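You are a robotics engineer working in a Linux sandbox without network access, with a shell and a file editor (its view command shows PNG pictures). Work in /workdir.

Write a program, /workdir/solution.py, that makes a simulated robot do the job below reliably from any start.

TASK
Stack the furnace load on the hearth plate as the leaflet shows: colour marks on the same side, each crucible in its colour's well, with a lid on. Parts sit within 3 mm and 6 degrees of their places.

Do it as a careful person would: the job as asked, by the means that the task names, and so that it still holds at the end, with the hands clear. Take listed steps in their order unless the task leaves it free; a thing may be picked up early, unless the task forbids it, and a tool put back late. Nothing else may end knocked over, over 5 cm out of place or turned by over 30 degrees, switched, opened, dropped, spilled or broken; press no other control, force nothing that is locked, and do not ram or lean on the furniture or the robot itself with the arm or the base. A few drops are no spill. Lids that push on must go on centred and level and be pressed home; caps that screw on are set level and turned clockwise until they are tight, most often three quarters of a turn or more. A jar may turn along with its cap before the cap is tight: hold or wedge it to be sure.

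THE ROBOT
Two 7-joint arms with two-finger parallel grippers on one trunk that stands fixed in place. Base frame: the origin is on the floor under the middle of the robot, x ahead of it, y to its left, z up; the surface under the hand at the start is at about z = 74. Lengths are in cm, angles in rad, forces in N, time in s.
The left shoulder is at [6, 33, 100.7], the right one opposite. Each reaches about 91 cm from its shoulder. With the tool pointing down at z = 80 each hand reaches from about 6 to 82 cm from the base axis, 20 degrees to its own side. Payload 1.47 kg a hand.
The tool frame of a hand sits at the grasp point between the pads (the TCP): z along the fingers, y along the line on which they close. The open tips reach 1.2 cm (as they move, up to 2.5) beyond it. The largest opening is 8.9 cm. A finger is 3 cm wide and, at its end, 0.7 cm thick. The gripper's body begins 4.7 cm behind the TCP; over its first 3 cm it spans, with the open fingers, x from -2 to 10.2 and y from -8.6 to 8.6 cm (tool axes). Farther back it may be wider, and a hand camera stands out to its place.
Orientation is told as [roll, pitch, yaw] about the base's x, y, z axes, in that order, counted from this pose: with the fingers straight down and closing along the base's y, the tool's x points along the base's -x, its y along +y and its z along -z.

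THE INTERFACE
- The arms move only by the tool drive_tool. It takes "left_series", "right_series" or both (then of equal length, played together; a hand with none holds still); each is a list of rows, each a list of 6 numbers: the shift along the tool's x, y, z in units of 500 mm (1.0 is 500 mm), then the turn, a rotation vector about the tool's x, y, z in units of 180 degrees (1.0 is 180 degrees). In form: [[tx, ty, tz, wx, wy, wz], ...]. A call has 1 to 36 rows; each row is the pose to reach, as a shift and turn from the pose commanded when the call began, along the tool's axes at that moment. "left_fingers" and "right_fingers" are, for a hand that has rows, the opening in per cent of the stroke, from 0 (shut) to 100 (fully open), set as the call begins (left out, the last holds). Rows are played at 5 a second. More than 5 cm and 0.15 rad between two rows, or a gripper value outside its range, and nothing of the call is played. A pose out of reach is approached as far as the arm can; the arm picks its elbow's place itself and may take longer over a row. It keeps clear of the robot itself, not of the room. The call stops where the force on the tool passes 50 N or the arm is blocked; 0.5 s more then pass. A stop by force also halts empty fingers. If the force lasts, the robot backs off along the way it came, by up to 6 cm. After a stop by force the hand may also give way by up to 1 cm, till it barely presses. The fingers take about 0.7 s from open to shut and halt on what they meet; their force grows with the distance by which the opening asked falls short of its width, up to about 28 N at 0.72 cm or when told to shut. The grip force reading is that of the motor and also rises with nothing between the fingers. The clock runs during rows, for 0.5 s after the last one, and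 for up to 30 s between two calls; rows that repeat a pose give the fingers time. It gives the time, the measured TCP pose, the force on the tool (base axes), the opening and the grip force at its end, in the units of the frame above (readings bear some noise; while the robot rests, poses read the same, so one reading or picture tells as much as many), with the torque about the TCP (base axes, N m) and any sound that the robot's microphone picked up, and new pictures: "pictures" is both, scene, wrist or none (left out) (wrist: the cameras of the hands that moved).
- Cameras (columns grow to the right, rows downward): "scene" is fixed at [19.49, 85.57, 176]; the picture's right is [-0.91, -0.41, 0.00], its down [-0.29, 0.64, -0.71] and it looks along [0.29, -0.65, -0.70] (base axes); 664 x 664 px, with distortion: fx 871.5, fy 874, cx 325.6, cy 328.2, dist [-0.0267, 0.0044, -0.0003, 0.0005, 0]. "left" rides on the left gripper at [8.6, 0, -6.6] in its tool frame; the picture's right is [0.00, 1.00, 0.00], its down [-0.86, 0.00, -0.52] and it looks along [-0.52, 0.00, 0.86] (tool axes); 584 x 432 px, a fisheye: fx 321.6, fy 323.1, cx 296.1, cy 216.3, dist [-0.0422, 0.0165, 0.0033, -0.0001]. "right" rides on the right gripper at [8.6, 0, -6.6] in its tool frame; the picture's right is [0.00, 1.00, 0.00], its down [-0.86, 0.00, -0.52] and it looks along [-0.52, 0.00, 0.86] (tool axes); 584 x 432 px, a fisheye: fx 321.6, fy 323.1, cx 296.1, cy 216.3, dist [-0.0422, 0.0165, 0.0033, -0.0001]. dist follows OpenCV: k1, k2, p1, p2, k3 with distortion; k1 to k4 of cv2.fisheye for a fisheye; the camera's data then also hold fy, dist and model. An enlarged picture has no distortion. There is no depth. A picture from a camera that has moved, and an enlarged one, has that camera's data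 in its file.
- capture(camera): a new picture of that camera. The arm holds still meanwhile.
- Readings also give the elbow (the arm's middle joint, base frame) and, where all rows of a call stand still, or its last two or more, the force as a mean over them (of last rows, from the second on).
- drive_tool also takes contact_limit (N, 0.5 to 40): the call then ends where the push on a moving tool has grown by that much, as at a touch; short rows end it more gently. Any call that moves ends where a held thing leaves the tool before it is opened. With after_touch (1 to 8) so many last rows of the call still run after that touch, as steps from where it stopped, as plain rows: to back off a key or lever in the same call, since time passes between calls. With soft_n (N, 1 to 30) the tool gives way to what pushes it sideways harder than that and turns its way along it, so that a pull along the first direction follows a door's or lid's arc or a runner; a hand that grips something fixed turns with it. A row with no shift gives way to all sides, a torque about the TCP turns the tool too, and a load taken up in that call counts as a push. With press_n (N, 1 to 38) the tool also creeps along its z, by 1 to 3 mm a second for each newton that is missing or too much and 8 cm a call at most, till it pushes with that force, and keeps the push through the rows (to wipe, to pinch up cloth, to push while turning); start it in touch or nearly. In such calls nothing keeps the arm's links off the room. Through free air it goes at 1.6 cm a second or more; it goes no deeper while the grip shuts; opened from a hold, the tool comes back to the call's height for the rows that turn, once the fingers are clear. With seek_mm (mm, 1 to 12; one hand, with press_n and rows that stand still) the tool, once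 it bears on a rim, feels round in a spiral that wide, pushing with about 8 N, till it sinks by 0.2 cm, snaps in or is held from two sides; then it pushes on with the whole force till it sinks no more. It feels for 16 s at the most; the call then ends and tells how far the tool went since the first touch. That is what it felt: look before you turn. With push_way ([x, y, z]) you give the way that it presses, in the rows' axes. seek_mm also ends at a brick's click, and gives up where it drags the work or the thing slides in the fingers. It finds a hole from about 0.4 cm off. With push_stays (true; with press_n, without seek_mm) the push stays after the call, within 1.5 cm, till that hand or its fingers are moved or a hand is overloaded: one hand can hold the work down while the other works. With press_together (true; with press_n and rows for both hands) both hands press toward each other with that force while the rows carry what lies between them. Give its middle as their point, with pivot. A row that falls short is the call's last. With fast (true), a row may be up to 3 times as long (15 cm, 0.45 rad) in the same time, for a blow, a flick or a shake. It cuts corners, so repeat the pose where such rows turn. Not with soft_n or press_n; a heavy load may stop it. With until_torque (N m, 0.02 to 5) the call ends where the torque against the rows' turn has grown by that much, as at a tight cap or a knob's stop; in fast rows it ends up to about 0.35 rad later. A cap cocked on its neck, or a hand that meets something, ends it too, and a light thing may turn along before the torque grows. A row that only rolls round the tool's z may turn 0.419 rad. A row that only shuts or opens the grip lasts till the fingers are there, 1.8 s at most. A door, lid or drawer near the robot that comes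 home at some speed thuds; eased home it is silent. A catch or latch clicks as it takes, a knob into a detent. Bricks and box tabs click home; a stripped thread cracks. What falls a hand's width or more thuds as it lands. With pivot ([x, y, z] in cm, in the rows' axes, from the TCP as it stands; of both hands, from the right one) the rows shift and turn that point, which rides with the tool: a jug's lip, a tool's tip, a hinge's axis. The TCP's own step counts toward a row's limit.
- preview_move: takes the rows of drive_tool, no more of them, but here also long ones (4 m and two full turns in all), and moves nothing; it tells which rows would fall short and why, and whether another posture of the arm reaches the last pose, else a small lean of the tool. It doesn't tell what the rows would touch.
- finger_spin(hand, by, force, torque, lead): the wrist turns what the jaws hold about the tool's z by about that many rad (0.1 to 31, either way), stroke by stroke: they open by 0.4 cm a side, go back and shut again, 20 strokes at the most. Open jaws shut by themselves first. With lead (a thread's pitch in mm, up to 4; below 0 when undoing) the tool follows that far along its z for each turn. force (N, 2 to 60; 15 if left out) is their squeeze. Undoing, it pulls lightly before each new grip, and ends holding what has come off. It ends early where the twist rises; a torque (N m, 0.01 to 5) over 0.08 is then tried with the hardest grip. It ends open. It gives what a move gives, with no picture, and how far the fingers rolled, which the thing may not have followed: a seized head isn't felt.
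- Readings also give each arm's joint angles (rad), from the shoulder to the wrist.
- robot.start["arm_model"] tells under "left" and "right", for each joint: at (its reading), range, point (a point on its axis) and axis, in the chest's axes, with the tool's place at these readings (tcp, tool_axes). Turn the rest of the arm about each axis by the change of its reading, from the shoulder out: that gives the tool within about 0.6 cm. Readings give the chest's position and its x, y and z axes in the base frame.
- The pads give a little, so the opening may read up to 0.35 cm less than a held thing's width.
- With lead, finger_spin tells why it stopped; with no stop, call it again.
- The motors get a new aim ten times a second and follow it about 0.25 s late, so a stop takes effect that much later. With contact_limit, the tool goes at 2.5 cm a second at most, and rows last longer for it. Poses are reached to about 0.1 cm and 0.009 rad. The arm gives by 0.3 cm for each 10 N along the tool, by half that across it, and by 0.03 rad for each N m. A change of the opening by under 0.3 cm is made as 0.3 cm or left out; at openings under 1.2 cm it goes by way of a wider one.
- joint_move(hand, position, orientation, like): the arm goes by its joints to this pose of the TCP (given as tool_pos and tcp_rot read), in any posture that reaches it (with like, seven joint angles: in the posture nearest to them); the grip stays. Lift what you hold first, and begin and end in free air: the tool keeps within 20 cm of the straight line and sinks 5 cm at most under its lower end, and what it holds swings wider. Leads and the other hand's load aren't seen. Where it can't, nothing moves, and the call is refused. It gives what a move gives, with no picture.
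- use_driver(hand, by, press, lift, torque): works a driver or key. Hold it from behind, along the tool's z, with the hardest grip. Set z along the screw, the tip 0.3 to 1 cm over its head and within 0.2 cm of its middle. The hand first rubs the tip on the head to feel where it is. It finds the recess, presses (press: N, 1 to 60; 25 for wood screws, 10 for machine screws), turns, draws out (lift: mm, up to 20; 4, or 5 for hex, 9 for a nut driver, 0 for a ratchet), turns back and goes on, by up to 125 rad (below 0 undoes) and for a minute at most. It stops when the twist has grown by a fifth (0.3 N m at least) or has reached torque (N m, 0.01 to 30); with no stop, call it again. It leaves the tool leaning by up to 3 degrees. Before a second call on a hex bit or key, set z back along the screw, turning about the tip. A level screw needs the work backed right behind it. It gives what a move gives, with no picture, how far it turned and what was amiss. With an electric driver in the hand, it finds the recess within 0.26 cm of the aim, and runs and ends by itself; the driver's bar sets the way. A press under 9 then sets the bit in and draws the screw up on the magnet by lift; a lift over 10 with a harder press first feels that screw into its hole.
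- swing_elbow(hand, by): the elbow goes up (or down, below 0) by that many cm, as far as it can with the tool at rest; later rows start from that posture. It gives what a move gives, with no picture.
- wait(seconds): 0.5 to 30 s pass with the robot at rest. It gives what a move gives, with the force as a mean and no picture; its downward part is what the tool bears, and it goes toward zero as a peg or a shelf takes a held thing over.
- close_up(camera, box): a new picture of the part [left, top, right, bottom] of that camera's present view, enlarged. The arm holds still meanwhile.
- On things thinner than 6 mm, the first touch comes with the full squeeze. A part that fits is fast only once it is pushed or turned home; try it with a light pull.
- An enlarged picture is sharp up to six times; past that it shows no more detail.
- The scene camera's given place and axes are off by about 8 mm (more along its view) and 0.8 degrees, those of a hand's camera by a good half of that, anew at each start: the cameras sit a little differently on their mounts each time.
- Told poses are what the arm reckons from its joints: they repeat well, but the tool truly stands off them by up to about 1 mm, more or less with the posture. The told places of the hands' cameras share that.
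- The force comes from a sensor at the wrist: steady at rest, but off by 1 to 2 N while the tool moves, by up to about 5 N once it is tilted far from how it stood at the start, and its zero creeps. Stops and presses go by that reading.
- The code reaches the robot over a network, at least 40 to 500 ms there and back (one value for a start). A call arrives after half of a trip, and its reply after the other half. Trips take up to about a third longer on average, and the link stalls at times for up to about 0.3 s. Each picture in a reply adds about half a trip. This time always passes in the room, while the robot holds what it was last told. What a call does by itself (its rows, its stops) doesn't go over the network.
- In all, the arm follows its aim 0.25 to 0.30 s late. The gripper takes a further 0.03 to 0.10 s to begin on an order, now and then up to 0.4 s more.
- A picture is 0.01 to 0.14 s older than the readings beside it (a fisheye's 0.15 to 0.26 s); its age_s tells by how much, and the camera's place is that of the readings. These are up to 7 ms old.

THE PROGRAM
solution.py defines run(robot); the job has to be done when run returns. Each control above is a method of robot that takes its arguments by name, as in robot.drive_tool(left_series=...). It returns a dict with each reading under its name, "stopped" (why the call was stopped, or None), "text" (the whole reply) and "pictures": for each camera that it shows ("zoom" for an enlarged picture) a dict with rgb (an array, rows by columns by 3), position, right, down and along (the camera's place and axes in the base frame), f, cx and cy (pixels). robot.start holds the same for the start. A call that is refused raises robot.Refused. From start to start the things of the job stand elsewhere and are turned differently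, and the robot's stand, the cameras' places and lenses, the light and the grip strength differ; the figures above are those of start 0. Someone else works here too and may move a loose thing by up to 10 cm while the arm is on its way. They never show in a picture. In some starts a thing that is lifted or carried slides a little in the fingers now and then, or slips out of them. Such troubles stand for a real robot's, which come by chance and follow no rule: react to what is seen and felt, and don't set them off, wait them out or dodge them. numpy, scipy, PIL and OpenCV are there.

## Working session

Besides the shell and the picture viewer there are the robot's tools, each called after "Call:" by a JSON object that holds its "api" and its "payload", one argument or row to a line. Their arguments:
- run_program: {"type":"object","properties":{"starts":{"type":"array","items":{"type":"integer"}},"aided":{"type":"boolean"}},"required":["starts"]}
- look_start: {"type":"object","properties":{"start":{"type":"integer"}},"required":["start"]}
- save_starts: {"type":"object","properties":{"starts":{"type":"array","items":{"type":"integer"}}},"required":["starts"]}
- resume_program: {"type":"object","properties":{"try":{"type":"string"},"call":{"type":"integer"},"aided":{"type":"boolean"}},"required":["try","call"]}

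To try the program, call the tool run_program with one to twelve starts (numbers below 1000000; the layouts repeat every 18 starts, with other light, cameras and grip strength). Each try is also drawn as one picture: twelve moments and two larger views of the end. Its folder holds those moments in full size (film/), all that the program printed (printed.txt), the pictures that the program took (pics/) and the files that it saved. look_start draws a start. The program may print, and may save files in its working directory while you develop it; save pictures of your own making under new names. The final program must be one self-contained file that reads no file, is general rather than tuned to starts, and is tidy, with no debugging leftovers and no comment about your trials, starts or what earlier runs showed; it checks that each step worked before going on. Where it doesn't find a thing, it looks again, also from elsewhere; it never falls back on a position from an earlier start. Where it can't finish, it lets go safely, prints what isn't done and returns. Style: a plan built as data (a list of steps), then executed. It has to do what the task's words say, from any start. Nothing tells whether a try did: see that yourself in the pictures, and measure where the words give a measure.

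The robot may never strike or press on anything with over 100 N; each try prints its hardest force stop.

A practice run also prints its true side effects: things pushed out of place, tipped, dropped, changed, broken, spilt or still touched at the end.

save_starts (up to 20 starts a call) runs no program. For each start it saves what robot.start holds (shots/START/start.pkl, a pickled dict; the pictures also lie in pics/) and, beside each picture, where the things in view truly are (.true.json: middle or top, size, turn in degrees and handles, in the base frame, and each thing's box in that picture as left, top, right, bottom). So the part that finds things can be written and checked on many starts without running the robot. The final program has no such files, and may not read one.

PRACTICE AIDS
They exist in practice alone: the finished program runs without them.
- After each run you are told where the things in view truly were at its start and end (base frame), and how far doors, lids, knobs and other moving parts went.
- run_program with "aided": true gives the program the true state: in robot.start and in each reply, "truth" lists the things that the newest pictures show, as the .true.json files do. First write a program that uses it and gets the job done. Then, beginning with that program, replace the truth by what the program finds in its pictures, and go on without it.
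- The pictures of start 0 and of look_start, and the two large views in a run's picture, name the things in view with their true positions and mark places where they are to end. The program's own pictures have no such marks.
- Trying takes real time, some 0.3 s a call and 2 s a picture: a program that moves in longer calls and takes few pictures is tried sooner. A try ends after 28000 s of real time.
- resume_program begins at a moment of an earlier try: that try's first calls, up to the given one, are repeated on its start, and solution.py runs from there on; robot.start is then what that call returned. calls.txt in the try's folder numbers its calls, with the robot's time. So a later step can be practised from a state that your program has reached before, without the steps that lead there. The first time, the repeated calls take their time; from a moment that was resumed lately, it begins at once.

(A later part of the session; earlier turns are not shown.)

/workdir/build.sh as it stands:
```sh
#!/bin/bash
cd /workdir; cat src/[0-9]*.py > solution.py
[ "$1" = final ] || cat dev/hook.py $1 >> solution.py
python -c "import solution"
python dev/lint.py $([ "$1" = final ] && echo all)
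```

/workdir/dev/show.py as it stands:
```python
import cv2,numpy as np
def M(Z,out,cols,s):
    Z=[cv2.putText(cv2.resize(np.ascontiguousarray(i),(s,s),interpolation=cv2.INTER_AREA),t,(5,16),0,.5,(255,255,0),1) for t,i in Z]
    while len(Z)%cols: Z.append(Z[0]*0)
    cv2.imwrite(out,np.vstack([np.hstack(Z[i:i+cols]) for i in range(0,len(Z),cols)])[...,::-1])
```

```bash
cd /workdir && for s in 39 43 46 47 48 49; do echo "#### $s"; grep  "!!\|grasp\|refresh gone new prop([0-9.,-]*t[0-9]*)$" runs/037_start$s/out.txt | cut -c1-130; done; cp -r src /tmp/src_037; ./build.sh final; wc -l solution.py; grep -n "#" solution.py | grep -v "^.*# ----" | cut -c1-150
```

```text
#### 39
 110.7   grasp right True [68.69 -35.80 74.48|90.8 0.0 -0.0] tool [ 1. -0. -0.] w 1.6 cost 2.0
 133.9 !! INJECT drop first prop [70.81 -34.92 86.11|89.4 2.9 -23.5]
 138.8   v16 refresh gone new prop(70.0,-34.7,t4)
 138.8 !! put injected
 147.3   grasp right True [69.95 -34.66 74.64|85.9 -0.3 -3.7] tool [-4. -4.  0.] w 1.6 cost 2.0
 152.6   grasp right True [70.83 -34.74 74.89|85.5 -0.1 -10.9] tool [ -5. -11.   0.] w 1.6 cost 2.1
 183.3   grasp left True [70.80 30.76 74.44|90.0 -0.0 -0.0] tool [ 0. -0.  0.] w 1.6 cost 1.6
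 207.8   v26 refresh gone new prop(69.9,30.6,t0)
 207.8 !! put the part slipped out of the fingers
 228.9   grasp left True [69.89 30.61 74.45|92.4 -0.0 -0.0] tool [ 2. -0.  0.] w 1.6 cost 1.6
#### 43
 112.0   grasp left True [73.69 29.59 74.59|-1.5 -0.0 0.0] tool [-1. -0.  0.] w 3.8 cost 2.1
 143.8 !! INJECT drop first prop [70.52 29.33 85.72|-1.6 7.5 3.0]
 149.8   v16 refresh gone new prop(73.5,24.7,t17)
 149.8 !! put injected
 160.5   grasp right True [75.80 -36.92 74.53|90.7 0.0 -0.0] tool [  1. -10.  -0.] w 1.6 cost 3.6
 201.2   grasp left True [73.52 24.72 74.74|30.3 -3.5 -16.7] tool [120.  -3.  -4.] w 1.6 cost 7.0
 224.6   grasp left False [75.74 20.96 76.48|29.6 -0.1 -93.7] tool [120.  34.  -0.] w 1.6 cost 112.8
 257.6   grasp left False [72.22 26.97 76.41|-149.8 0.0 -88.9] tool [-60.  -1.   0.] w 1.6 cost 43.6
 284.3 !! set aside
 300.6   grasp right False [49.02 -1.70 76.16|-175.3 0.0 -89.9] tool [ 95. -60.   0.] w 1.6 cost 21.8
 325.1 !! set aside
 344.3   grasp right True [49.33 -5.46 74.47|94.3 -0.1 -0.0] tool [ 4. -0.  0.] w 1.6 cost 1.2
#### 46
 118.8   grasp right True [70.43 -37.63 74.31|95.9 -0.0 -0.0] tool [ 6. -0.  0.] w 1.6 cost 1.8
 143.1 !! INJECT drop first prop [70.63 -35.73 85.72|95.0 -0.3 8.2]
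 149.0   v16 refresh gone new prop(70.1,-35.9,t0)
 149.0 !! put injected
 157.7   grasp right True [70.09 -35.89 74.63|96.4 0.0 -0.0] tool [ 6. -0. -0.] w 1.6 cost 1.7
 191.9   grasp left True [72.03 31.75 74.59|71.0 -0.0 -0.0] tool [-19.  -0.   0.] w 1.6 cost 1.8
#### 47
 104.9   grasp left True [71.57 23.18 74.61|84.3 0.0 -0.0] tool [-6. -0. -0.] w 1.6 cost 1.5
 133.7 !! INJECT drop first prop [68.39 20.51 85.79|84.9 9.1 5.3]
 139.4   v16 refresh gone new prop(67.5,20.4,t0)
 139.4 !! put injected
 154.7   grasp left True [67.49 20.36 74.62|64.7 0.0 -0.0] tool [-25.  -0.  -0.] w 1.6 cost 1.6
 188.6   grasp right True [73.92 -40.75 74.59|91.1 0.0 -0.0] tool [ 1. -0. -0.] w 1.6 cost 1.8
#### 48
 115.3   grasp left True [76.17 24.18 74.58|17.3 -0.0 -0.0] tool [ 17. -10.  -0.] w 3.8 cost 2.2
 146.3 !! INJECT drop first prop [69.46 24.88 85.93|19.9 12.1 13.8]
 153.0   v16 refresh gone new prop(74.6,25.6,t80)
 153.0 !! put injected
 183.8   grasp right True [75.64 -37.17 74.54|86.9 0.0 -0.0] tool [ -3. -10.  -0.] w 1.6 cost 3.8
 224.1   grasp left False [74.55 25.57 75.17|-3.2 77.5 35.9] tool [-40. -10.   7.] w 3.8 cost 43.3
 249.8 !! set aside
 266.1   grasp left False [51.79 1.60 75.12|-151.8 89.9 -64.0] tool [-88.  30.  -0.] w 3.8 cost 21.7
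 281.9 !! set aside
 298.3   grasp right True [51.96 -2.22 74.28|-87.9 0.2 -0.1] tool [2. 0. 0.] w 1.6 cost 1.2
#### 49
 111.5   grasp left True [75.78 20.77 74.60|90.3 0.0 -0.0] tool [  0. -10.  -0.] w 1.6 cost 2.2
 141.8 !! INJECT drop first prop [78.53 22.19 85.84|91.1 -2.8 -13.3]
 147.7   v16 refresh gone new prop(78.2,22.6,t90)
 147.7 !! put injected
 181.4   grasp right True [74.24 -47.04 74.59|90.3 0.0 -0.0] tool [  0. -10.  -0.] w 1.6 cost 3.7
 217.3   grasp left False [78.24 22.56 75.62|9.8 71.3 -88.7] tool [ 88.  28. -21.] w 3.8 cost 27.4
 241.6 !! set aside
 263.9   grasp right True [50.59 -12.07 74.48|-90.6 -0.3 -0.0] tool [-1.  0. -0.] w 1.6 cost 1.2
unused ['self', 'thing']
unused members []
long []
1570 solution.py
267:    key: callable               # the mix of colours in which it stands out bright
268:    count: int = 1              # how many there are
269:    turn: int = 15              # it is the same when turned by this angle
270:    grips: tuple = ()           # ways to hold it: yaw of the tool, width between the pads
271:    grip_height: float = 0      # where on it the pads end
272:    leeway: float = 1.1         # how much wider the fingers open to go round it
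273:    play: tuple = (-3, 1.5)     # how far it can slide down and up between the fingers
274:    sink: float = 0             # how deep it goes into its place
275:    flanks: tuple = ()          # if it can fall over: how high its axis lies, for each grip
320:# On a prop that lies, the tenon stands out and tells one end from the other.
334:# Against a white crucible, only the upper edge of a lid's brim shows.
348:    misses: int = 0     # how often the fingers have failed to take it
386:    action: str     # a method of Worker
510:    support: float = 0.0    # the share of the edges in sight that the picture bears out
511:    share: float = 0.0      # the share of the edges that are in sight
669:TOUCH = 4   # N
671:FOLDED = 36     # with more reach than this to spare, the arm comes too near the body
716:        self.load = None    # the thing between the fingers
717:        self.grip = None    # its pose in the tool frame
718:        self.taken = None   # that pose as it was taken
719:        self.span = 0       # the opening at which it was taken
721:        self.aim = self.tool    # the pose last commanded, which the tool misses by a little
873:ANY_FLOOR = 0.28    # a height from which a fit finds both the table and a tray's floor
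874:LEANS = (40, 118)   # tilts at which a fallen part may rest against another, either end up
876:# How readily a fit may shift along and turn about x, y and z.
928:        self.built = {}     # the plate and what has been put on it, by name
1101:TOUCHING = 0.15     # at this gap the hand may touch a thing
1102:COLLIDES = 70       # the cost of a pose at which it does
1103:DETOUR = 20         # the cost of putting a part down to take it anew
1110:    local: np.ndarray   # the pose of the tool in the frame of the thing
1113:    direct: bool        # whether the part can go straight to its place in this hold
1198:        self.busy = None    # the hand that is not parked
1199:        self.done = set()   # the names of the steps that have worked
1200:        self.places = []    # the places that have been filled
1201:        self.shunned = []   # poses of a tool at which something went wrong
1203:        self.offers = 0     # how many more times the load may be brought to its place
1218:    # moving about
1257:    # looking round
1331:    # picking
1441:    # placing
```

```bash
cd /workdir && cat dev/lint.py; grep -c "hook\|inj\|pickle\|open(" solution.py; md5sum solution.py
```

```text
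import ast,builtins,symtable,sys,re
src=open('/workdir/solution.py').read()
top=symtable.symtable(src,'s','exec')
defined={s.get_name() for s in top.get_symbols() if s.is_assigned() or s.is_imported() or s.is_namespace()}|set(dir(builtins))|{'_F','self','thing'}
used=set()
def walk(t):
    for s in t.get_symbols():
        if s.is_referenced() and (s.is_global() or t is top):
            used.add(s.get_name())
            if s.get_name() not in defined: print('UNDEFINED',s.get_name(),'in',t.get_name())
    for c in t.get_children(): walk(c)
walk(top)
tree=ast.parse(src)
attrs={n.attr for n in ast.walk(tree) if isinstance(n,ast.Attribute)}
stored={n.attr for n in ast.walk(tree) if isinstance(n,ast.Attribute) and isinstance(n.ctx,ast.Store)}
fields=set()
for c in ast.walk(tree):
    if isinstance(c,ast.ClassDef):
        for n in c.body:
            if isinstance(n,ast.FunctionDef): fields.add(n.name)
            if isinstance(n,ast.AnnAssign): fields.add(n.target.id)
for n in ast.walk(tree):
    if isinstance(n,ast.Attribute) and isinstance(n.value,ast.Name) and n.value.id in('self','hand','bench','thing','grasp','place','kind','view','worker','base','plate') and n.attr not in stored|fields: print('ATTR?',n.value.id,n.attr,n.lineno)
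if len(sys.argv)>1:
    print('unused',sorted(n for n in defined-set(dir(builtins))-used if n not in('run','_F')))
    print('unused members',sorted(f for f in fields|stored if f not in {n.attr for n in ast.walk(tree) if isinstance(n,ast.Attribute) and isinstance(n.ctx,ast.Load)} and f'"{f}"' not in src and not f.startswith('__')))
    print('long',[i+1 for i,l in enumerate(src.split('\n')) if len(l)>100])
0
32d8688f4158d87a8dd281437081b752  solution.py
```

Call:
{"api": "run_program", "payload": {
  "starts": [500004,500005,500006,500007,500008,500009,500010,500011,500012,500013,500014,500015]
}}

```text
start 500004: the program ran to its end; ended at 893 s after 410 calls; force stops 0; side effects: none; picture: runs/038_start500004/film.png
truly, at the start (base frame, cm): hearth plate middle [55.9, -3.4, 75.5], turned -93.0 degrees; kiln shelf middle [71.3, -2.2, 75.1], turned -91.0 degrees; kiln prop middle [70.8, 30.7, 78.4], turned -90.0 degrees; kiln prop middle [69.9, -37.8, 78.4], turned -93.0 degrees; firing ring middle [65.0, 36.9, 75.0], turned -90.0 degrees; red powder crucible middle [70.4, 17.6, 76.4], turned -87.0 degrees; crucible lid middle [53.2, 27.9, 75.1], turned 105.0 degrees; green powder crucible middle [58.8, 30.7, 76.4], turned -90.0 degrees; crucible lid middle [65.0, 17.9, 75.5], turned -90.0 degrees; yellow powder crucible middle [64.1, -37.6, 76.4], turned -93.0 degrees; crucible lid middle [53.8, 14.2, 75.3], turned -89.0 degrees; blue powder crucible middle [58.5, -24.5, 76.4], turned -93.0 degrees; crucible lid middle [72.1, 24.3, 75.5], turned 126.0 degrees; black powder crucible middle [65.8, 25.3, 76.4], turned 25.0 degrees; crucible lid middle [57.9, -37.3, 75.5], turned -93.0 degrees; pink powder crucible middle [59.3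, 18.3, 76.4], turned 156.0 degrees
truly, at the end (base frame, cm): hearth plate middle [55.9, -3.4, 75.5], turned -93.0 degrees; kiln shelf middle [55.9, -3.3, 82.7], turned -94.0 degrees; kiln prop middle [56.6, 8.3, 79.2], turned -93.0 degrees; kiln prop middle [55.3, -14.9, 79.2], turned -93.0 degrees; firing ring middle [52.4, -3.1, 76.6], turned -123.0 degrees; red powder crucible middle [56.3, 3.8, 77.5], turned -153.0 degrees; crucible lid middle [56.5, 3.8, 86.7], turned 87.0 degrees; green powder crucible middle [56.0, -0.9, 77.5], turned 138.0 degrees; crucible lid middle [56.1, -1.0, 79.6], turned -153.0 degrees; yellow powder crucible middle [55.8, -5.7, 77.5], turned 23.0 degrees; crucible lid middle [56.3, 3.8, 79.6], turned -167.0 degrees; blue powder crucible middle [55.6, -10.5, 77.5], turned -4.0 degrees; crucible lid middle [56.2, -1.1, 86.7], turned 61.0 degrees; black powder crucible middle [56.5, 3.9, 84.6], turned -38.0 degrees; crucible lid middle [55.6, -10.5, 86.7], turned -36.0 degrees; pink powder crucible middle [56.1, -1.0, 84.6], turned 101.0 degrees

start 500005: the program ran to its end; ended at 792 s after 401 calls; force stops 0; side effects: none; picture: runs/038_start500005/film.png
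truly, at the start (base frame, cm): hearth plate middle [56.5, -7.3, 75.5], turned -95.0 degrees; kiln shelf middle [69.3, -6.9, 75.1], turned -89.0 degrees; kiln prop middle [70.8, 25.7, 78.4], turned -90.0 degrees; kiln prop middle [69.7, -42.0, 78.4], turned -93.0 degrees; firing ring middle [65.0, 31.9, 75.0], turned -90.0 degrees; red powder crucible middle [65.4, 12.0, 76.4], turned -148.0 degrees; crucible lid middle [53.3, 15.9, 75.1], turned 174.0 degrees; green powder crucible middle [65.3, 21.1, 76.4], turned 180.0 degrees; crucible lid middle [53.2, 26.7, 75.1], turned -61.0 degrees; yellow powder crucible middle [63.9, -41.7, 76.4], turned -93.0 degrees; crucible lid middle [71.2, 19.3, 75.5], turned -90.0 degrees; blue powder crucible middle [58.4, -28.6, 76.4], turned -93.0 degrees; crucible lid middle [60.2, 17.8, 75.5], turned -9.0 degrees; black powder crucible middle [58.7, 24.0, 76.4], turned 110.0 degrees; crucible lid middle [57.7, -41.4, 75.5], turned -93.0 degrees; pink powder crucible middle [65.0, 25.7, 76.4], turned -90.0 degrees
truly, at the end (base frame, cm): hearth plate middle [56.5, -7.3, 75.5], turned -95.0 degrees; kiln shelf middle [56.5, -7.2, 82.7], turned -95.0 degrees; kiln prop middle [57.5, 4.3, 79.2], turned -95.0 degrees; kiln prop middle [55.5, -18.8, 79.2], turned -95.0 degrees; firing ring middle [53.0, -7.0, 76.6], turned -126.0 degrees; red powder crucible middle [57.1, -0.1, 77.5], turned 147.0 degrees; crucible lid middle [57.1, -0.1, 79.6], turned -174.0 degrees; green powder crucible middle [56.6, -4.9, 77.5], turned 115.0 degrees; crucible lid middle [56.8, -4.9, 86.7], turned -141.0 degrees; yellow powder crucible middle [56.3, -9.6, 77.5], turned -23.0 degrees; crucible lid middle [57.0, -0.2, 86.7], turned -96.0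 degrees; blue powder crucible middle [55.9, -14.4, 77.5], turned -23.0 degrees; crucible lid middle [56.6, -4.9, 79.6], turned -57.0 degrees; black powder crucible middle [57.0, -0.1, 84.6], turned 88.0 degrees; crucible lid middle [56.0, -14.3, 86.7], turned -22.0 degrees; pink powder crucible middle [56.7, -4.9, 84.6], turned -149.0 degrees

start 500006: the program ran to its end; ended at 804 s after 402 calls; force stops 0; side effects: none; picture: runs/038_start500006/film.png
truly, at the start (base frame, cm): hearth plate middle [59.3, 3.8, 75.5], turned -88.0 degrees; kiln shelf middle [71.5, 2.0, 75.1], turned -90.0 degrees; kiln prop middle [63.4, 35.0, 78.4], turned -126.0 degrees; kiln prop middle [70.8, -31.4, 78.4], turned -85.0 degrees; firing ring middle [65.0, 41.9, 75.0], turned -90.0 degrees; red powder crucible middle [69.6, 35.1, 76.4], turned -4.0 degrees; crucible lid middle [53.8, 34.9, 75.3], turned -109.0 degrees; green powder crucible middle [53.4, 26.4, 76.0], turned 122.0 degrees; crucible lid middle [65.0, 22.9, 75.5], turned -90.0 degrees; yellow powder crucible middle [65.0, -31.9, 76.4], turned -85.0 degrees; crucible lid middle [68.1, 27.4, 75.5], turned -88.0 degrees; blue powder crucible middle [57.8, -19.6, 76.4], turned -85.0 degrees; crucible lid middle [71.2, 22.9, 75.5], turned -90.0 degrees; black powder crucible middle [58.8, 22.9, 76.4], turned -90.0 degrees; crucible lid middle [58.9, -32.4, 75.5], turned -85.0 degrees; pink powder crucible middle [59.3, 29.3, 76.4], turned 149.0 degrees
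truly, at the end (base frame, cm): hearth plate middle [59.3, 3.8, 75.5], turned -88.0 degrees; kiln shelf middle [59.4, 3.8, 82.7], turned -88.0 degrees; kiln prop middle [59.0, 15.3, 79.2], turned -88.0 degrees; kiln prop middle [59.7, -7.8, 79.2], turned -88.0 degrees; firing ring middle [55.8, 3.7, 76.6], turned -133.0 degrees; red powder crucible middle [59.1, 10.9, 77.5], turned -75.0 degrees; crucible lid middle [59.8, -3.5, 86.7], turned 178.0 degrees; green powder crucible middle [59.3, 6.1, 77.5], turned 64.0 degrees; crucible lid middle [59.2, 10.9, 79.6], turned -73.0 degrees; yellow powder crucible middle [59.4, 1.4, 77.5], turned -20.0 degrees; crucible lid middle [59.2, 10.9, 86.7], turned -102.0 degrees; blue powder crucible middle [59.6, -3.4, 77.5], turned -26.0 degrees; crucible lid middle [59.3, 6.1, 79.6], turned -133.0 degrees; black powder crucible middle [59.2, 10.9, 84.6], turned -58.0 degrees; crucible lid middle [59.6, 1.4, 86.7], turned 1.0 degrees; pink powder crucible middle [59.3, 6.1, 84.6], turned 98.0 degrees

start 500007: the program ran to its end; ended at 882 s after 404 calls; force stops 0; side effects: none; picture: runs/038_start500007/film.png
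truly, at the start (base frame, cm): hearth plate middle [56.5, -2.0, 75.5], turned 71.0 degrees; kiln shelf middle [71.5, -3.0, 75.1], turned -90.0 degrees; kiln prop middle [70.8, 30.7, 78.4], turned -90.0 degrees; kiln prop middle [68.7, -35.8, 78.4], turned -90.0 degrees; firing ring middle [65.0, 36.9, 75.0], turned -90.0 degrees; red powder crucible middle [57.9, 17.9, 76.4], turned -161.0 degrees; crucible lid middle [58.8, 24.3, 75.5], turned -90.0 degrees; green powder crucible middle [58.8, 30.7, 76.4], turned -90.0 degrees; crucible lid middle [53.2, 23.7, 75.1], turned 23.0 degrees; yellow powder crucible middle [62.9, -35.8, 76.4], turned -90.0 degrees; crucible lid middle [71.2, 24.3, 75.5], turned -90.0 degrees; blue powder crucible middle [56.7, -23.0, 76.4], turned -90.0 degrees; crucible lid middle [71.2, 17.9, 75.5], turned -90.0 degrees; black powder crucible middle [64.7, 16.3, 76.4], turned -114.0 degrees; crucible lid middle [56.7, -35.8, 75.5], turned -90.0 degrees; pink powder crucible middle [65.0, 30.7, 76.4], turned -90.0 degrees
truly, at the end (base frame, cm): hearth plate middle [56.5, -2.0, 75.5], turned 71.0 degrees; kiln shelf middle [56.5, -2.0, 82.7], turned 71.0 degrees; kiln prop middle [60.2, 9.0, 79.2], turned -109.0 degrees; kiln prop middle [52.8, -13.0, 79.2], turned -109.0 degrees; firing ring middle [59.9, -3.1, 76.6], turned 156.0 degrees; red powder crucible middle [54.2, -8.8, 77.5], turned -88.0 degrees; crucible lid middle [58.9, 4.9, 79.6], turned -94.0 degrees; green powder crucible middle [55.8, -4.2, 77.5], turned -46.0 degrees; crucible lid middle [57.3, 0.3, 86.7], turned -41.0 degrees; yellow powder crucible middle [57.3, 0.3, 77.5], turned 42.0 degrees; crucible lid middle [58.8, 4.8, 86.7], turned -154.0 degrees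; blue powder crucible middle [58.9, 4.9, 77.5], turned -49.0 degrees; crucible lid middle [57.4, 0.3, 79.6], turned -79.0 degrees; black powder crucible middle [54.3, -8.9, 84.6], turned 158.0 degrees; crucible lid middle [55.8, -4.4, 86.7], turned -34.0 degrees; pink powder crucible middle [55.8, -4.4, 84.6], turned -164.0 degrees
firing ring: the part is not between the fingers

start 500008: the program ran to its end; ended at 921 s after 403 calls; force stops 0; side effects: none; picture: runs/038_start500008/film.png
truly, at the start (base frame, cm): hearth plate middle [59.3, -4.4, 75.5], turned -89.0 degrees; kiln shelf middle [71.5, -3.0, 75.1], turned -90.0 degrees; kiln prop middle [71.6, 30.7, 78.4], turned -94.0 degrees; kiln prop middle [71.4, -36.9, 78.4], turned -89.0 degrees; firing ring middle [65.0, 36.9, 75.0], turned -90.0 degrees; red powder crucible middle [69.9, 16.6, 76.4], turned 116.0 degrees; crucible lid middle [53.8, 22.2, 75.3], turned -146.0 degrees; green powder crucible middle [58.8, 30.7, 76.4], turned -90.0 degrees; crucible lid middle [65.0, 17.9, 75.5], turned -90.0 degrees; yellow powder crucible middle [65.6, -37.0, 76.4], turned -89.0 degrees; crucible lid middle [71.2, 24.3, 75.5], turned -90.0 degrees; blue powder crucible middle [59.3, -24.2, 76.4], turned -89.0 degrees; crucible lid middle [59.9, 23.0, 75.5], turned -69.0 degrees; black powder crucible middle [65.1, 22.3, 76.4], turned -8.0 degrees; crucible lid middle [59.4, -37.0, 75.5], turned -89.0 degrees; pink powder crucible middle [53.6, 28.5, 76.0], turned -73.0 degrees
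truly, at the end (base frame, cm): hearth plate middle [59.3, -4.4, 75.5], turned -89.0 degrees; kiln shelf middle [59.3, -4.4, 82.7], turned -89.0 degrees; kiln prop middle [59.0, 7.3, 79.2], turned -89.0 degrees; kiln prop middle [59.6, -16.0, 79.2], turned -89.0 degrees; firing ring middle [55.7, -4.4, 76.6], turned -133.0 degrees; red powder crucible middle [59.2, 2.8, 77.5], turned 57.0 degrees; crucible lid middle [59.6, -11.5, 86.7], turned -84.0 degrees; green powder crucible middle [59.3, -2.0, 77.5], turned 152.0 degrees; crucible lid middle [59.2, 2.8, 86.7], turned -103.0 degrees; yellow powder crucible middle [59.4, -6.7, 77.5], turned -144.0 degrees; crucible lid middle [59.2, -2.0, 86.7], turned -163.0 degrees; blue powder crucible middle [59.5, -11.5, 77.5], turned -29.0 degrees; crucible lid middle [59.2, 2.8, 79.6], turned -53.0 degrees; black powder crucible middle [59.2, 2.8, 84.6], turned 35.0 degrees; crucible lid middle [59.4, -6.7, 86.7], turned -73.0 degrees; pink powder crucible middle [59.2, -2.0, 84.6], turned -145.0 degrees

start 500009: the program ran to its end; ended at 777 s after 401 calls; force stops 0; side effects: none; picture: runs/038_start500009/film.png
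truly, at the start (base frame, cm): hearth plate middle [57.4, 6.5, 75.5], turned -94.0 degrees; kiln shelf middle [70.1, 7.2, 75.1], turned -90.0 degrees; kiln prop middle [70.4, 40.2, 78.4], turned -89.0 degrees; kiln prop middle [70.8, -26.9, 78.4], turned -90.0 degrees; firing ring middle [64.5, 46.3, 75.0], turned -89.0 degrees; red powder crucible middle [71.2, 33.2, 76.4], turned 132.0 degrees; crucible lid middle [57.1, 32.9, 75.5], turned -172.0 degrees; green powder crucible middle [53.6, 25.6, 76.0], turned -122.0 degrees; crucible lid middle [64.9, 27.3, 75.5], turned -89.0 degrees; yellow powder crucible middle [65.0, -26.9, 76.4], turned -90.0 degrees; crucible lid middle [62.1, 39.2, 75.5], turned 149.0 degrees; blue powder crucible middle [58.8, -14.1, 76.4], turned -90.0 degrees; crucible lid middle [71.7, 26.9, 75.5], turned 78.0 degrees; black powder crucible middle [64.1, 33.4, 76.4], turned -72.0 degrees; crucible lid middle [58.8, -26.9, 75.5], turned -90.0 degrees; pink powder crucible middle [56.6, 40.1, 76.4], turned -121.0 degrees
truly, at the end (base frame, cm): hearth plate middle [57.4, 6.5, 75.5], turned -94.0 degrees; kiln shelf middle [57.4, 6.5, 82.7], turned -94.0 degrees; kiln prop middle [58.2, 18.1, 79.2], turned -94.0 degrees; kiln prop middle [56.7, -5.1, 79.2], turned -94.0 degrees; firing ring middle [53.9, 6.7, 76.6], turned -139.0 degrees; red powder crucible middle [57.9, 13.7, 77.5], turned 55.0 degrees; crucible lid middle [58.0, 13.6, 86.7], turned 170.0 degrees; green powder crucible middle [57.6, 9.0, 77.5], turned -50.0 degrees; crucible lid middle [57.9, 13.7, 79.6], turned -91.0 degrees; yellow powder crucible middle [57.3, 4.2, 77.5], turned 24.0 degrees; crucible lid middle [57.0, -0.7, 86.7], turned 85.0 degrees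; blue powder crucible middle [57.0, -0.6, 77.5], turned -34.0 degrees; crucible lid middle [57.6, 8.8, 86.7], turned -30.0 degrees; black powder crucible middle [57.9, 13.6, 84.6], turned -91.0 degrees; crucible lid middle [57.2, 4.2, 86.7], turned -19.0 degrees; pink powder crucible middle [57.6, 8.8, 84.6], turned 176.0 degrees

start 500010: the program ran to its end; ended at 843 s after 428 calls; force stops 0; side effects: none; picture: runs/038_start500010/film.png
truly, at the start (base frame, cm): hearth plate middle [57.9, 0.7, 75.5], turned -84.0 degrees; kiln shelf middle [71.5, 2.0, 75.1], turned -90.0 degrees; kiln prop middle [69.4, 35.3, 78.4], turned -149.0 degrees; kiln prop middle [69.9, -32.6, 78.4], turned -89.0 degrees; firing ring middle [65.0, 41.9, 75.0], turned -90.0 degrees; red powder crucible middle [65.0, 29.3, 76.4], turned -90.0 degrees; crucible lid middle [60.0, 30.3, 75.5], turned -73.0 degrees; green powder crucible middle [53.2, 28.3, 76.0], turned -158.0 degrees; crucible lid middle [59.4, 23.1, 75.5], turned -164.0 degrees; yellow powder crucible middle [64.1, -32.8, 76.4], turned -89.0 degrees; crucible lid middle [72.9, 26.6, 75.5], turned -163.0 degrees; blue powder crucible middle [57.6, -20.1, 76.4], turned -89.0 degrees; crucible lid middle [65.4, 23.5, 75.5], turned 76.0 degrees; black powder crucible middle [53.7, 33.8, 76.0], turned 126.0 degrees; crucible lid middle [57.9, -32.9, 75.5], turned -89.0 degrees; pink powder crucible middle [65.0, 35.7, 76.4], turned -90.0 degrees
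truly, at the end (base frame, cm): hearth plate middle [57.9, 0.7, 75.5], turned -84.0 degrees; kiln shelf middle [57.9, 0.6, 82.7], turned -84.0 degrees; kiln prop middle [56.6, 12.2, 79.2], turned -83.0 degrees; kiln prop middle [59.2, -10.8, 79.2], turned -84.0 degrees; firing ring middle [54.3, 0.4, 76.6], turned -167.0 degrees; red powder crucible middle [57.1, 7.8, 77.5], turned -161.0 degrees; crucible lid middle [57.1, 7.7, 86.7], turned -84.0 degrees; green powder crucible middle [57.7, 3.0, 77.5], turned -168.0 degrees; crucible lid middle [57.2, 7.9, 79.6], turned 158.0 degrees; yellow powder crucible middle [58.2, -1.6, 77.5], turned -22.0 degrees; crucible lid middle [57.6, 3.0, 86.7], turned 130.0 degrees; blue powder crucible middle [58.7, -6.5, 77.5], turned -21.0 degrees; crucible lid middle [57.7, 3.0, 79.6], turned 36.0 degrees; black powder crucible middle [57.1, 7.7, 84.6], turned 102.0 degrees; crucible lid middle [58.2, -1.7, 86.7], turned -69.0 degrees; pink powder crucible middle [57.6, 3.1, 84.6], turned -145.0 degrees
firing ring: the part is not between the fingers
lid of the purple crucible: the fingers did not close on the part
lid of the orange crucible: the fingers did not close on the part

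start 500011: the program ran to its end; ended at 925 s after 403 calls; force stops 0; side effects: none; picture: runs/038_start500011/film.png
truly, at the start (base frame, cm): hearth plate middle [61.2, -4.6, 75.5], turned -86.0 degrees; kiln shelf middle [75.1, -2.1, 75.1], turned -85.0 degrees; kiln prop middle [73.6, 29.6, 78.4], turned -2.0 degrees; kiln prop middle [75.8, -36.9, 78.4], turned -90.0 degrees; firing ring middle [70.0, 36.9, 75.0], turned -90.0 degrees; red powder crucible middle [70.0, 24.3, 76.4], turned -90.0 degrees; crucible lid middle [64.1, 26.3, 75.5], turned 91.0 degrees; green powder crucible middle [58.7, 24.8, 76.0], turned 103.0 degrees; crucible lid middle [68.6, 18.1, 75.5], turned -171.0 degrees; yellow powder crucible middle [70.0, -36.9, 76.4], turned -90.0 degrees; crucible lid middle [69.8, 30.0, 75.5], turned -101.0 degrees; blue powder crucible middle [63.8, -24.1, 76.4], turned -90.0 degrees; crucible lid middle [76.2, 17.9, 75.5], turned -90.0 degrees; black powder crucible middle [65.0, 31.3, 76.4], turned -168.0 degrees; crucible lid middle [63.8, -36.9, 75.5], turned -90.0 degrees; pink powder crucible middle [58.7, 16.6, 76.0], turned -114.0 degrees
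truly, at the end (base frame, cm): hearth plate middle [61.2, -4.6, 75.5], turned -86.0 degrees; kiln shelf middle [61.3, -4.6, 82.7], turned -86.0 degrees; kiln prop middle [60.4, 7.0, 79.2], turned -86.0 degrees; kiln prop middle [62.1, -16.1, 79.2], turned -86.0 degrees; firing ring middle [57.7, -4.8, 76.6], turned -130.0 degrees; red powder crucible middle [60.7, 2.6, 77.5], turned -157.0 degrees; crucible lid middle [60.9, 2.5, 86.7], turned 81.0 degrees; green powder crucible middle [61.1, -2.2, 77.5], turned -2.0 degrees; crucible lid middle [60.8, 2.6, 79.6], turned 149.0 degrees; yellow powder crucible middle [61.4, -7.0, 77.5], turned -25.0 degrees; crucible lid middle [61.2, -2.3, 86.7], turned -172.0 degrees; blue powder crucible middle [61.9, -11.8, 77.5], turned -57.0 degrees; crucible lid middle [61.8, -11.7, 86.7], turned -115.0 degrees; black powder crucible middle [60.8, 2.5, 84.6], turned -179.0 degrees; crucible lid middle [61.4, -7.0, 79.6], turned -26.0 degrees; pink powder crucible middle [61.2, -2.2, 84.6], turned -157.0 degrees

start 500012: the program ran to its end; ended at 876 s after 413 calls; force stops 0; side effects: none; picture: runs/038_start500012/film.png
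truly, at the start (base frame, cm): hearth plate middle [55.8, -9.4, 75.5], turned -84.0 degrees; kiln shelf middle [69.7, -8.7, 75.1], turned -86.0 degrees; kiln prop middle [73.8, 21.4, 78.4], turned 163.0 degrees; kiln prop middle [71.2, -42.1, 78.4], turned -84.0 degrees; firing ring middle [65.6, 32.8, 75.0], turned -91.0 degrees; red powder crucible middle [53.6, 19.6, 76.0], turned 73.0 degrees; crucible lid middle [53.6, 26.3, 75.1], turned 65.0 degrees; green powder crucible middle [59.3, 26.7, 76.4], turned -91.0 degrees; crucible lid middle [65.2, 13.8, 75.5], turned -91.0 degrees; yellow powder crucible middle [65.4, -42.7, 76.4], turned -84.0 degrees; crucible lid middle [67.4, 21.7, 75.5], turned -1.0 degrees; blue powder crucible middle [57.9, -30.7, 76.4], turned -84.0 degrees; crucible lid middle [71.4, 13.7, 75.5], turned -91.0 degrees; black powder crucible middle [59.0, 18.6, 76.4], turned -23.0 degrees; crucible lid middle [59.2, -43.4, 75.5], turned -84.0 degrees; pink powder crucible middle [65.4, 26.6, 76.4], turned -91.0 degrees
truly, at the end (base frame, cm): hearth plate middle [55.8, -9.4, 75.5], turned -84.0 degrees; kiln shelf middle [55.8, -9.4, 82.7], turned -84.0 degrees; kiln prop middle [54.7, 2.1, 79.2], turned 96.0 degrees; kiln prop middle [57.0, -20.9, 79.2], turned -84.0 degrees; firing ring middle [52.3, -9.7, 76.6], turned -159.0 degrees; red powder crucible middle [55.1, -2.2, 77.5], turned -14.0 degrees; crucible lid middle [56.6, -16.5, 86.7], turned 91.0 degrees; green powder crucible middle [55.6, -7.0, 77.5], turned -132.0 degrees; crucible lid middle [55.1, -2.2, 79.6], turned -131.0 degrees; yellow powder crucible middle [56.1, -11.8, 77.5], turned -122.0 degrees; crucible lid middle [55.6, -7.1, 86.7], turned -56.0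 degrees; blue powder crucible middle [56.6, -16.6, 77.5], turned -2.0 degrees; crucible lid middle [55.2, -2.3, 86.7], turned -115.0 degrees; black powder crucible middle [55.2, -2.3, 84.6], turned -47.0 degrees; crucible lid middle [56.1, -11.8, 86.7], turned -49.0 degrees; pink powder crucible middle [55.6, -7.0, 84.6], turned -125.0 degrees

start 500013: the program ran to its end; ended at 934 s after 410 calls; force stops 0; side effects: none; picture: runs/038_start500013/film.png
truly, at the start (base frame, cm): hearth plate middle [58.1, -13.4, 75.5], turned -98.0 degrees; kiln shelf middle [71.5, -13.0, 75.1], turned -90.0 degrees; kiln prop middle [71.3, 20.4, 78.4], turned -89.0 degrees; kiln prop middle [70.8, -46.9, 78.4], turned -90.0 degrees; firing ring middle [65.4, 26.5, 75.0], turned -89.0 degrees; red powder crucible middle [71.8, 15.8, 76.4], turned 61.0 degrees; crucible lid middle [53.8, 21.0, 75.1], turned -117.0 degrees; green powder crucible middle [64.9, 7.8, 76.4], turned -121.0 degrees; crucible lid middle [65.5, 18.5, 75.5], turned 9.0 degrees; yellow powder crucible middle [65.0, -46.9, 76.4], turned -90.0 degrees; crucible lid middle [53.8, 10.1, 75.1], turned 93.0 degrees; blue powder crucible middle [58.8, -34.1, 76.4], turned -90.0 degrees; crucible lid middle [73.8, 6.0, 75.5], turned -33.0 degrees; black powder crucible middle [59.5, 7.4, 76.4], turned -89.0 degrees; crucible lid middle [58.8, -46.9, 75.5], turned -90.0 degrees; pink powder crucible middle [60.8, 15.0, 76.4], turned 119.0 degrees
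truly, at the end (base frame, cm): hearth plate middle [58.1, -13.4, 75.5], turned -98.0 degrees; kiln shelf middle [58.2, -13.4, 82.7], turned -98.0 degrees; kiln prop middle [59.8, -2.0, 79.2], turned -98.0 degrees; kiln prop middle [56.5, -24.9, 79.2], turned -98.0 degrees; firing ring middle [54.6, -12.9, 76.6], turned -111.0 degrees; red powder crucible middle [59.2, -6.4, 77.5], turned -9.0 degrees; crucible lid middle [57.9, -15.7, 86.7], turned -81.0 degrees; green powder crucible middle [58.5, -11.1, 77.5], turned -98.0 degrees; crucible lid middle [59.2, -6.3, 86.7], turned 0.0 degrees; yellow powder crucible middle [57.9, -15.8, 77.5], turned -140.0 degrees; crucible lid middle [59.2, -6.4, 79.6], turned 56.0 degrees; blue powder crucible middle [57.2, -20.6, 77.5], turned -23.0 degrees; crucible lid middle [57.3, -20.6, 86.7], turned -69.0 degrees; black powder crucible middle [59.2, -6.2, 84.6], turned -98.0 degrees; crucible lid middle [58.6, -11.0, 86.7], turned -23.0 degrees; pink powder crucible middle [58.6, -11.0, 84.6], turned 131.0 degrees
firing ring: the part is not between the fingers

start 500014: the program ran to its end; ended at 935 s after 470 calls; force stops 0; side effects: none; picture: runs/038_start500014/film.png
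truly, at the start (base frame, cm): hearth plate middle [59.8, -1.8, 75.5], turned 92.0 degrees; kiln shelf middle [71.5, -3.0, 75.1], turned -90.0 degrees; kiln prop middle [72.0, 31.7, 78.4], turned -109.0 degrees; kiln prop middle [70.2, -37.5, 78.4], turned -85.0 degrees; firing ring middle [65.0, 36.9, 75.0], turned -90.0 degrees; red powder crucible middle [72.5, 17.3, 76.4], turned -77.0 degrees; crucible lid middle [53.8, 28.9, 75.3], turned -134.0 degrees; green powder crucible middle [61.0, 30.4, 76.4], turned -20.0 degrees; crucible lid middle [65.0, 17.9, 75.5], turned -90.0 degrees; yellow powder crucible middle [64.4, -38.0, 76.4], turned -85.0 degrees; crucible lid middle [53.3, 22.7, 75.1], turned 100.0 degrees; blue powder crucible middle [57.1, -25.8, 76.4], turned -85.0 degrees; crucible lid middle [58.5, 16.1, 75.6], turned -126.0 degrees; black powder crucible middle [69.7, 22.9, 76.4], turned -44.0 degrees; crucible lid middle [58.2, -38.6, 75.5], turned -85.0 degrees; pink powder crucible middle [59.4, 25.5, 76.4], turned -23.0 degrees
truly, at the end (base frame, cm): hearth plate middle [59.8, -1.8, 75.5], turned 92.0 degrees; kiln shelf middle [59.9, -1.8, 82.7], turned 92.0 degrees; kiln prop middle [59.5, 9.8, 79.2], turned -88.0 degrees; kiln prop middle [60.2, -13.4, 79.2], turned -88.0 degrees; firing ring middle [63.4, -1.7, 76.6], turned -177.0 degrees; red powder crucible middle [60.1, -9.0, 77.5], turned -121.0 degrees; crucible lid middle [59.7, 5.4, 86.7], turned 167.0 degrees; green powder crucible middle [59.9, -4.2, 77.5], turned -107.0 degrees; crucible lid middle [59.9, -4.3, 79.6], turned -148.0 degrees; yellow powder crucible middle [59.8, 0.6, 77.5], turned -20.0 degrees; crucible lid middle [59.9, 0.6, 79.6], turned 116.0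 degrees; blue powder crucible middle [59.6, 5.4, 77.5], turned -160.0 degrees; crucible lid middle [59.7, 5.3, 79.6], turned 101.0 degrees; black powder crucible middle [60.2, -9.0, 84.6], turned -74.0 degrees; crucible lid middle [59.9, 0.6, 86.7], turned -23.0 degrees; pink powder crucible middle [59.9, -4.3, 84.6], turned -66.0 degrees
shelf: the part does not go into its place
shelf: the shelf does not sit right
lid of the pink crucible: the pink crucible is not where it was
lid of the pink crucible: the pink crucible is not where it was

start 500015: the program ran to its end; ended at 951 s after 409 calls; force stops 0; side effects: none; picture: runs/038_start500015/film.png
truly, at the start (base frame, cm): hearth plate middle [63.5, -8.3, 75.5], turned -88.0 degrees; kiln shelf middle [76.5, -8.0, 75.1], turned -90.0 degrees; kiln prop middle [71.4, 23.1, 78.4], turned -96.0 degrees; kiln prop middle [73.9, -40.7, 78.4], turned -89.0 degrees; firing ring middle [70.0, 31.9, 75.0], turned -90.0 degrees; red powder crucible middle [71.7, 18.0, 76.4], turned -161.0 degrees; crucible lid middle [66.5, 26.2, 75.5], turned -94.0 degrees; green powder crucible middle [77.4, 25.9, 76.4], turned -165.0 degrees; crucible lid middle [70.0, 12.9, 75.5], turned -90.0 degrees; yellow powder crucible middle [68.1, -40.8, 76.4], turned -89.0 degrees; crucible lid middle [76.2, 19.3, 75.5], turned -90.0 degrees; blue powder crucible middle [61.7, -28.1, 76.4], turned -89.0 degrees; crucible lid middle [76.2, 12.9, 75.5], turned -90.0 degrees; black powder crucible middle [63.8, 12.9, 76.4], turned -90.0 degrees; crucible lid middle [61.9, -40.9, 75.5], turned -89.0 degrees; pink powder crucible middle [58.5, 24.6, 76.0], turned -50.0 degrees
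truly, at the end (base frame, cm): hearth plate middle [63.5, -8.3, 75.5], turned -88.0 degrees; kiln shelf middle [63.6, -8.2, 82.7], turned -88.0 degrees; kiln prop middle [63.1, 3.4, 79.2], turned -87.0 degrees; kiln prop middle [64.0, -19.9, 79.2], turned -88.0 degrees; firing ring middle [60.0, -8.4, 76.6], turned -132.0 degrees; red powder crucible middle [63.3, -1.1, 77.5], turned 96.0 degrees; crucible lid middle [63.9, -15.3, 86.7], turned -135.0 degrees; green powder crucible middle [63.5, -5.9, 77.5], turned 94.0 degrees; crucible lid middle [63.3, -1.2, 79.6], turned -133.0 degrees; yellow powder crucible middle [63.6, -10.7, 77.5], turned -147.0 degrees; crucible lid middle [63.7, -10.6, 86.7], turned -117.0 degrees; blue powder crucible middle [63.8, -15.5, 77.5], turned -39.0 degrees; crucible lid middle [63.5, -5.9, 86.7], turned -102.0 degrees; black powder crucible middle [63.4, -1.1, 84.6], turned -89.0 degrees; crucible lid middle [63.8, -15.4, 79.6], turned -12.0 degrees; pink powder crucible middle [63.5, -5.9, 84.6], turned -108.0 degrees
lid of the green crucible: the part is not between the fingers
```

```bash
cd /workdir && cat > dev/fin.py <<'EOF'
import sys,glob,os,cv2; sys.path.insert(0,'dev')
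from show import M
Z=[]
for d in sorted(glob.glob(f'runs/{sys.argv[1]}_start*')):
    pics=sorted(glob.glob(d+'/pics/*_zoom.png'),key=lambda p:int(os.path.basename(p).split('_')[0]))
    im=cv2.imread(pics[-2 if len(sys.argv)>2 else -1])[...,::-1]
    Z.append((d.split('start')[1],im.copy()))
M(Z,'/workdir/v/a.png',4,480)
EOF
python3 dev/fin.py 038; ls runs/038_start500014/pics | wc -l;  ls runs/038_start500014/film
```

```text
276
00_0s.png
01_31s.png
02_70s.png
03_117s.png
04_170s.png
05_216s.png
06_300s.png
07_375s.png
08_523s.png
09_646s.png
10_850s.png
11_935s.png
```

View /workdir/v/a.png

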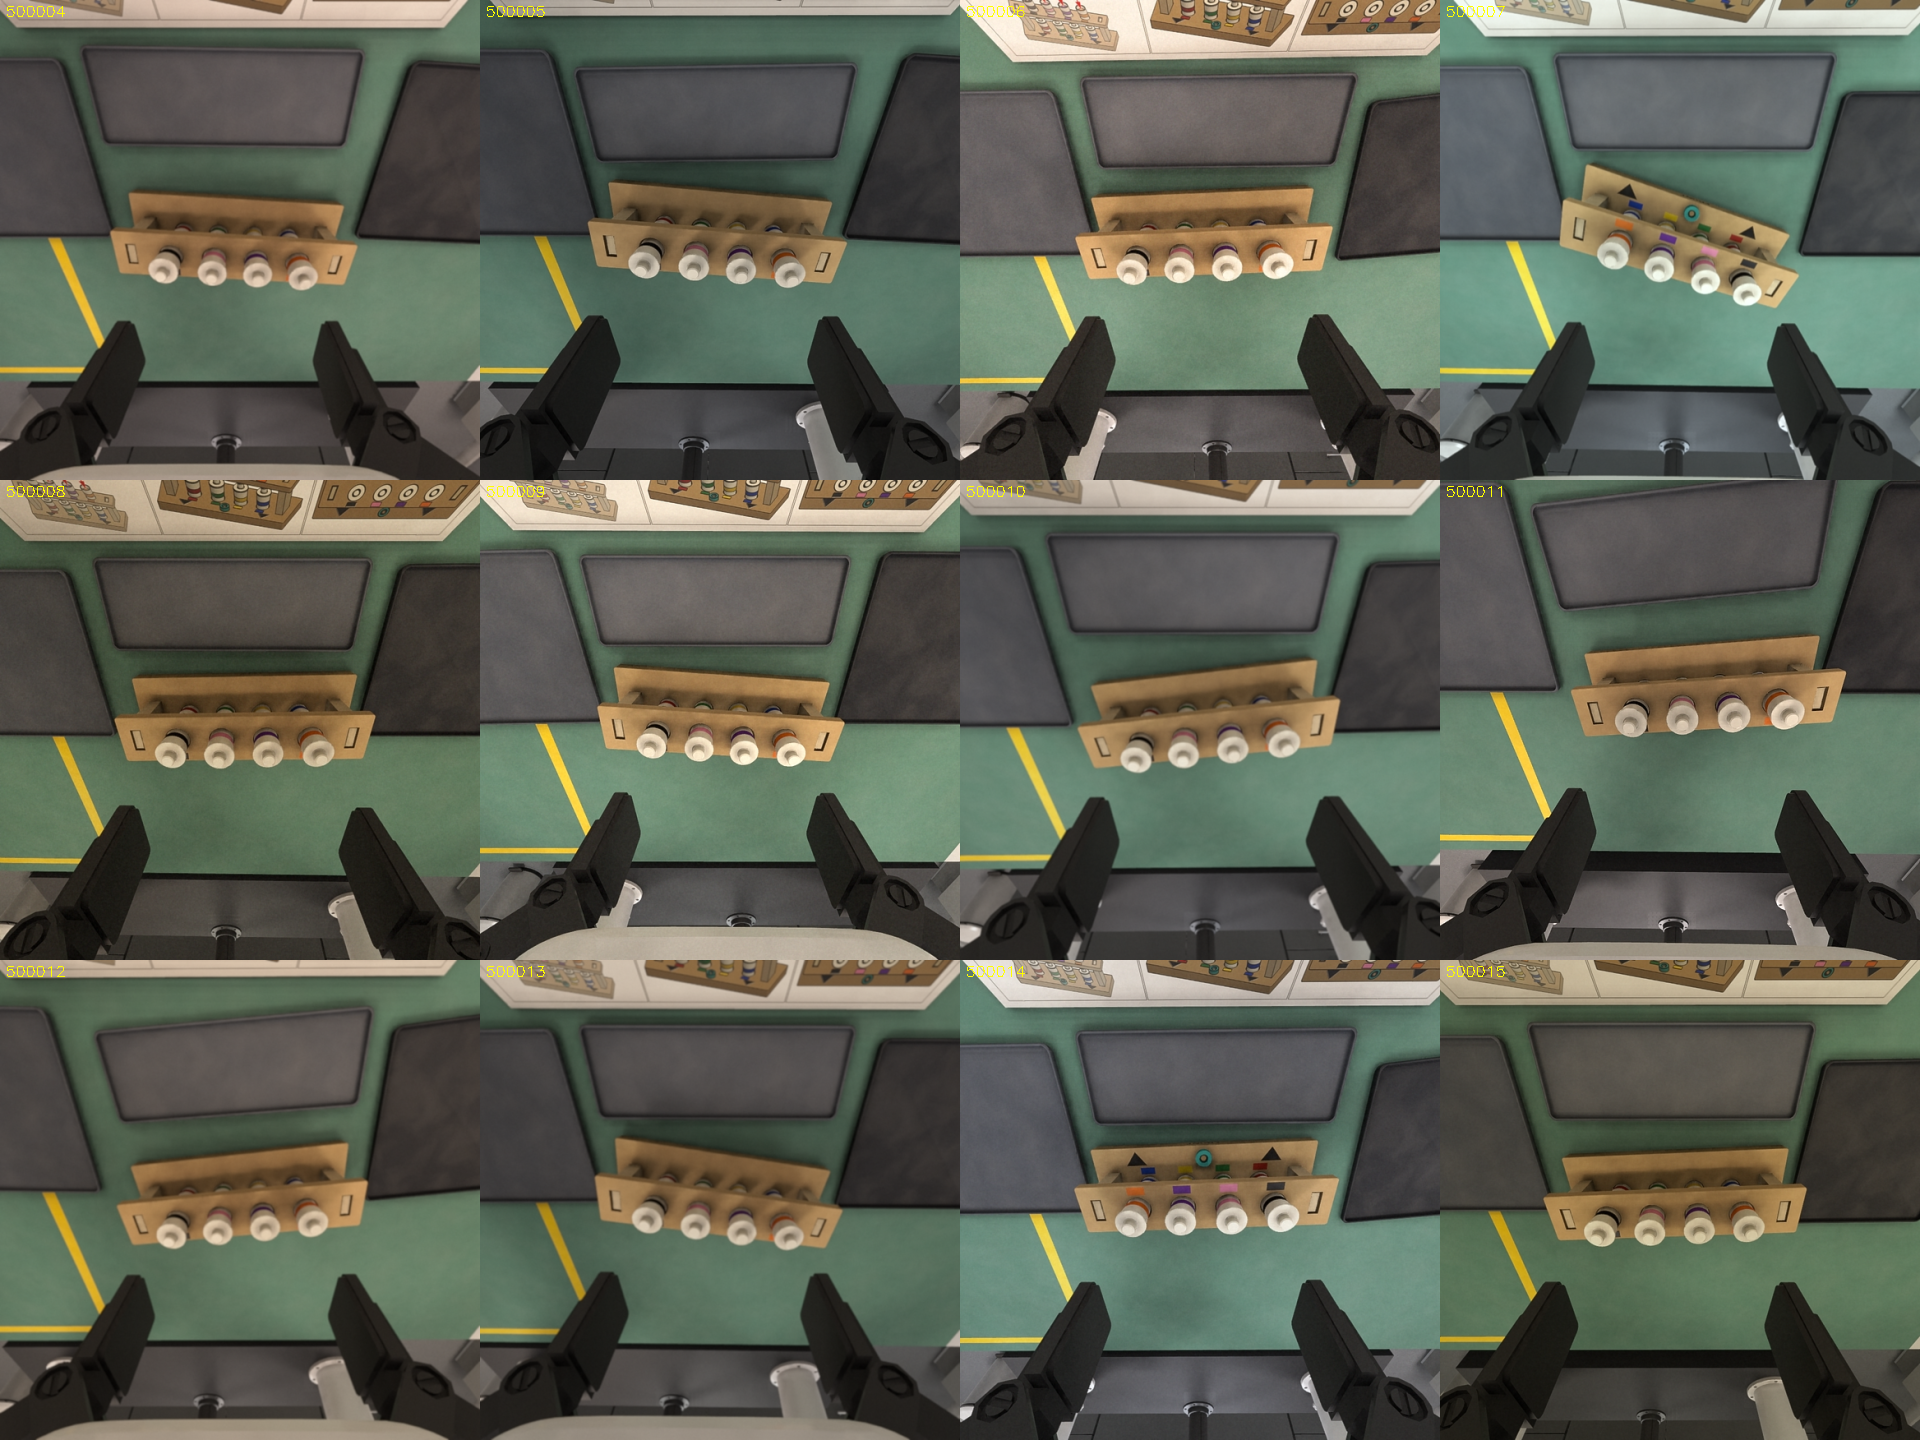

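```bash
cd /workdir && cp solution.py /tmp/final_038.py && ./build.sh
```

```text
(no output)
```

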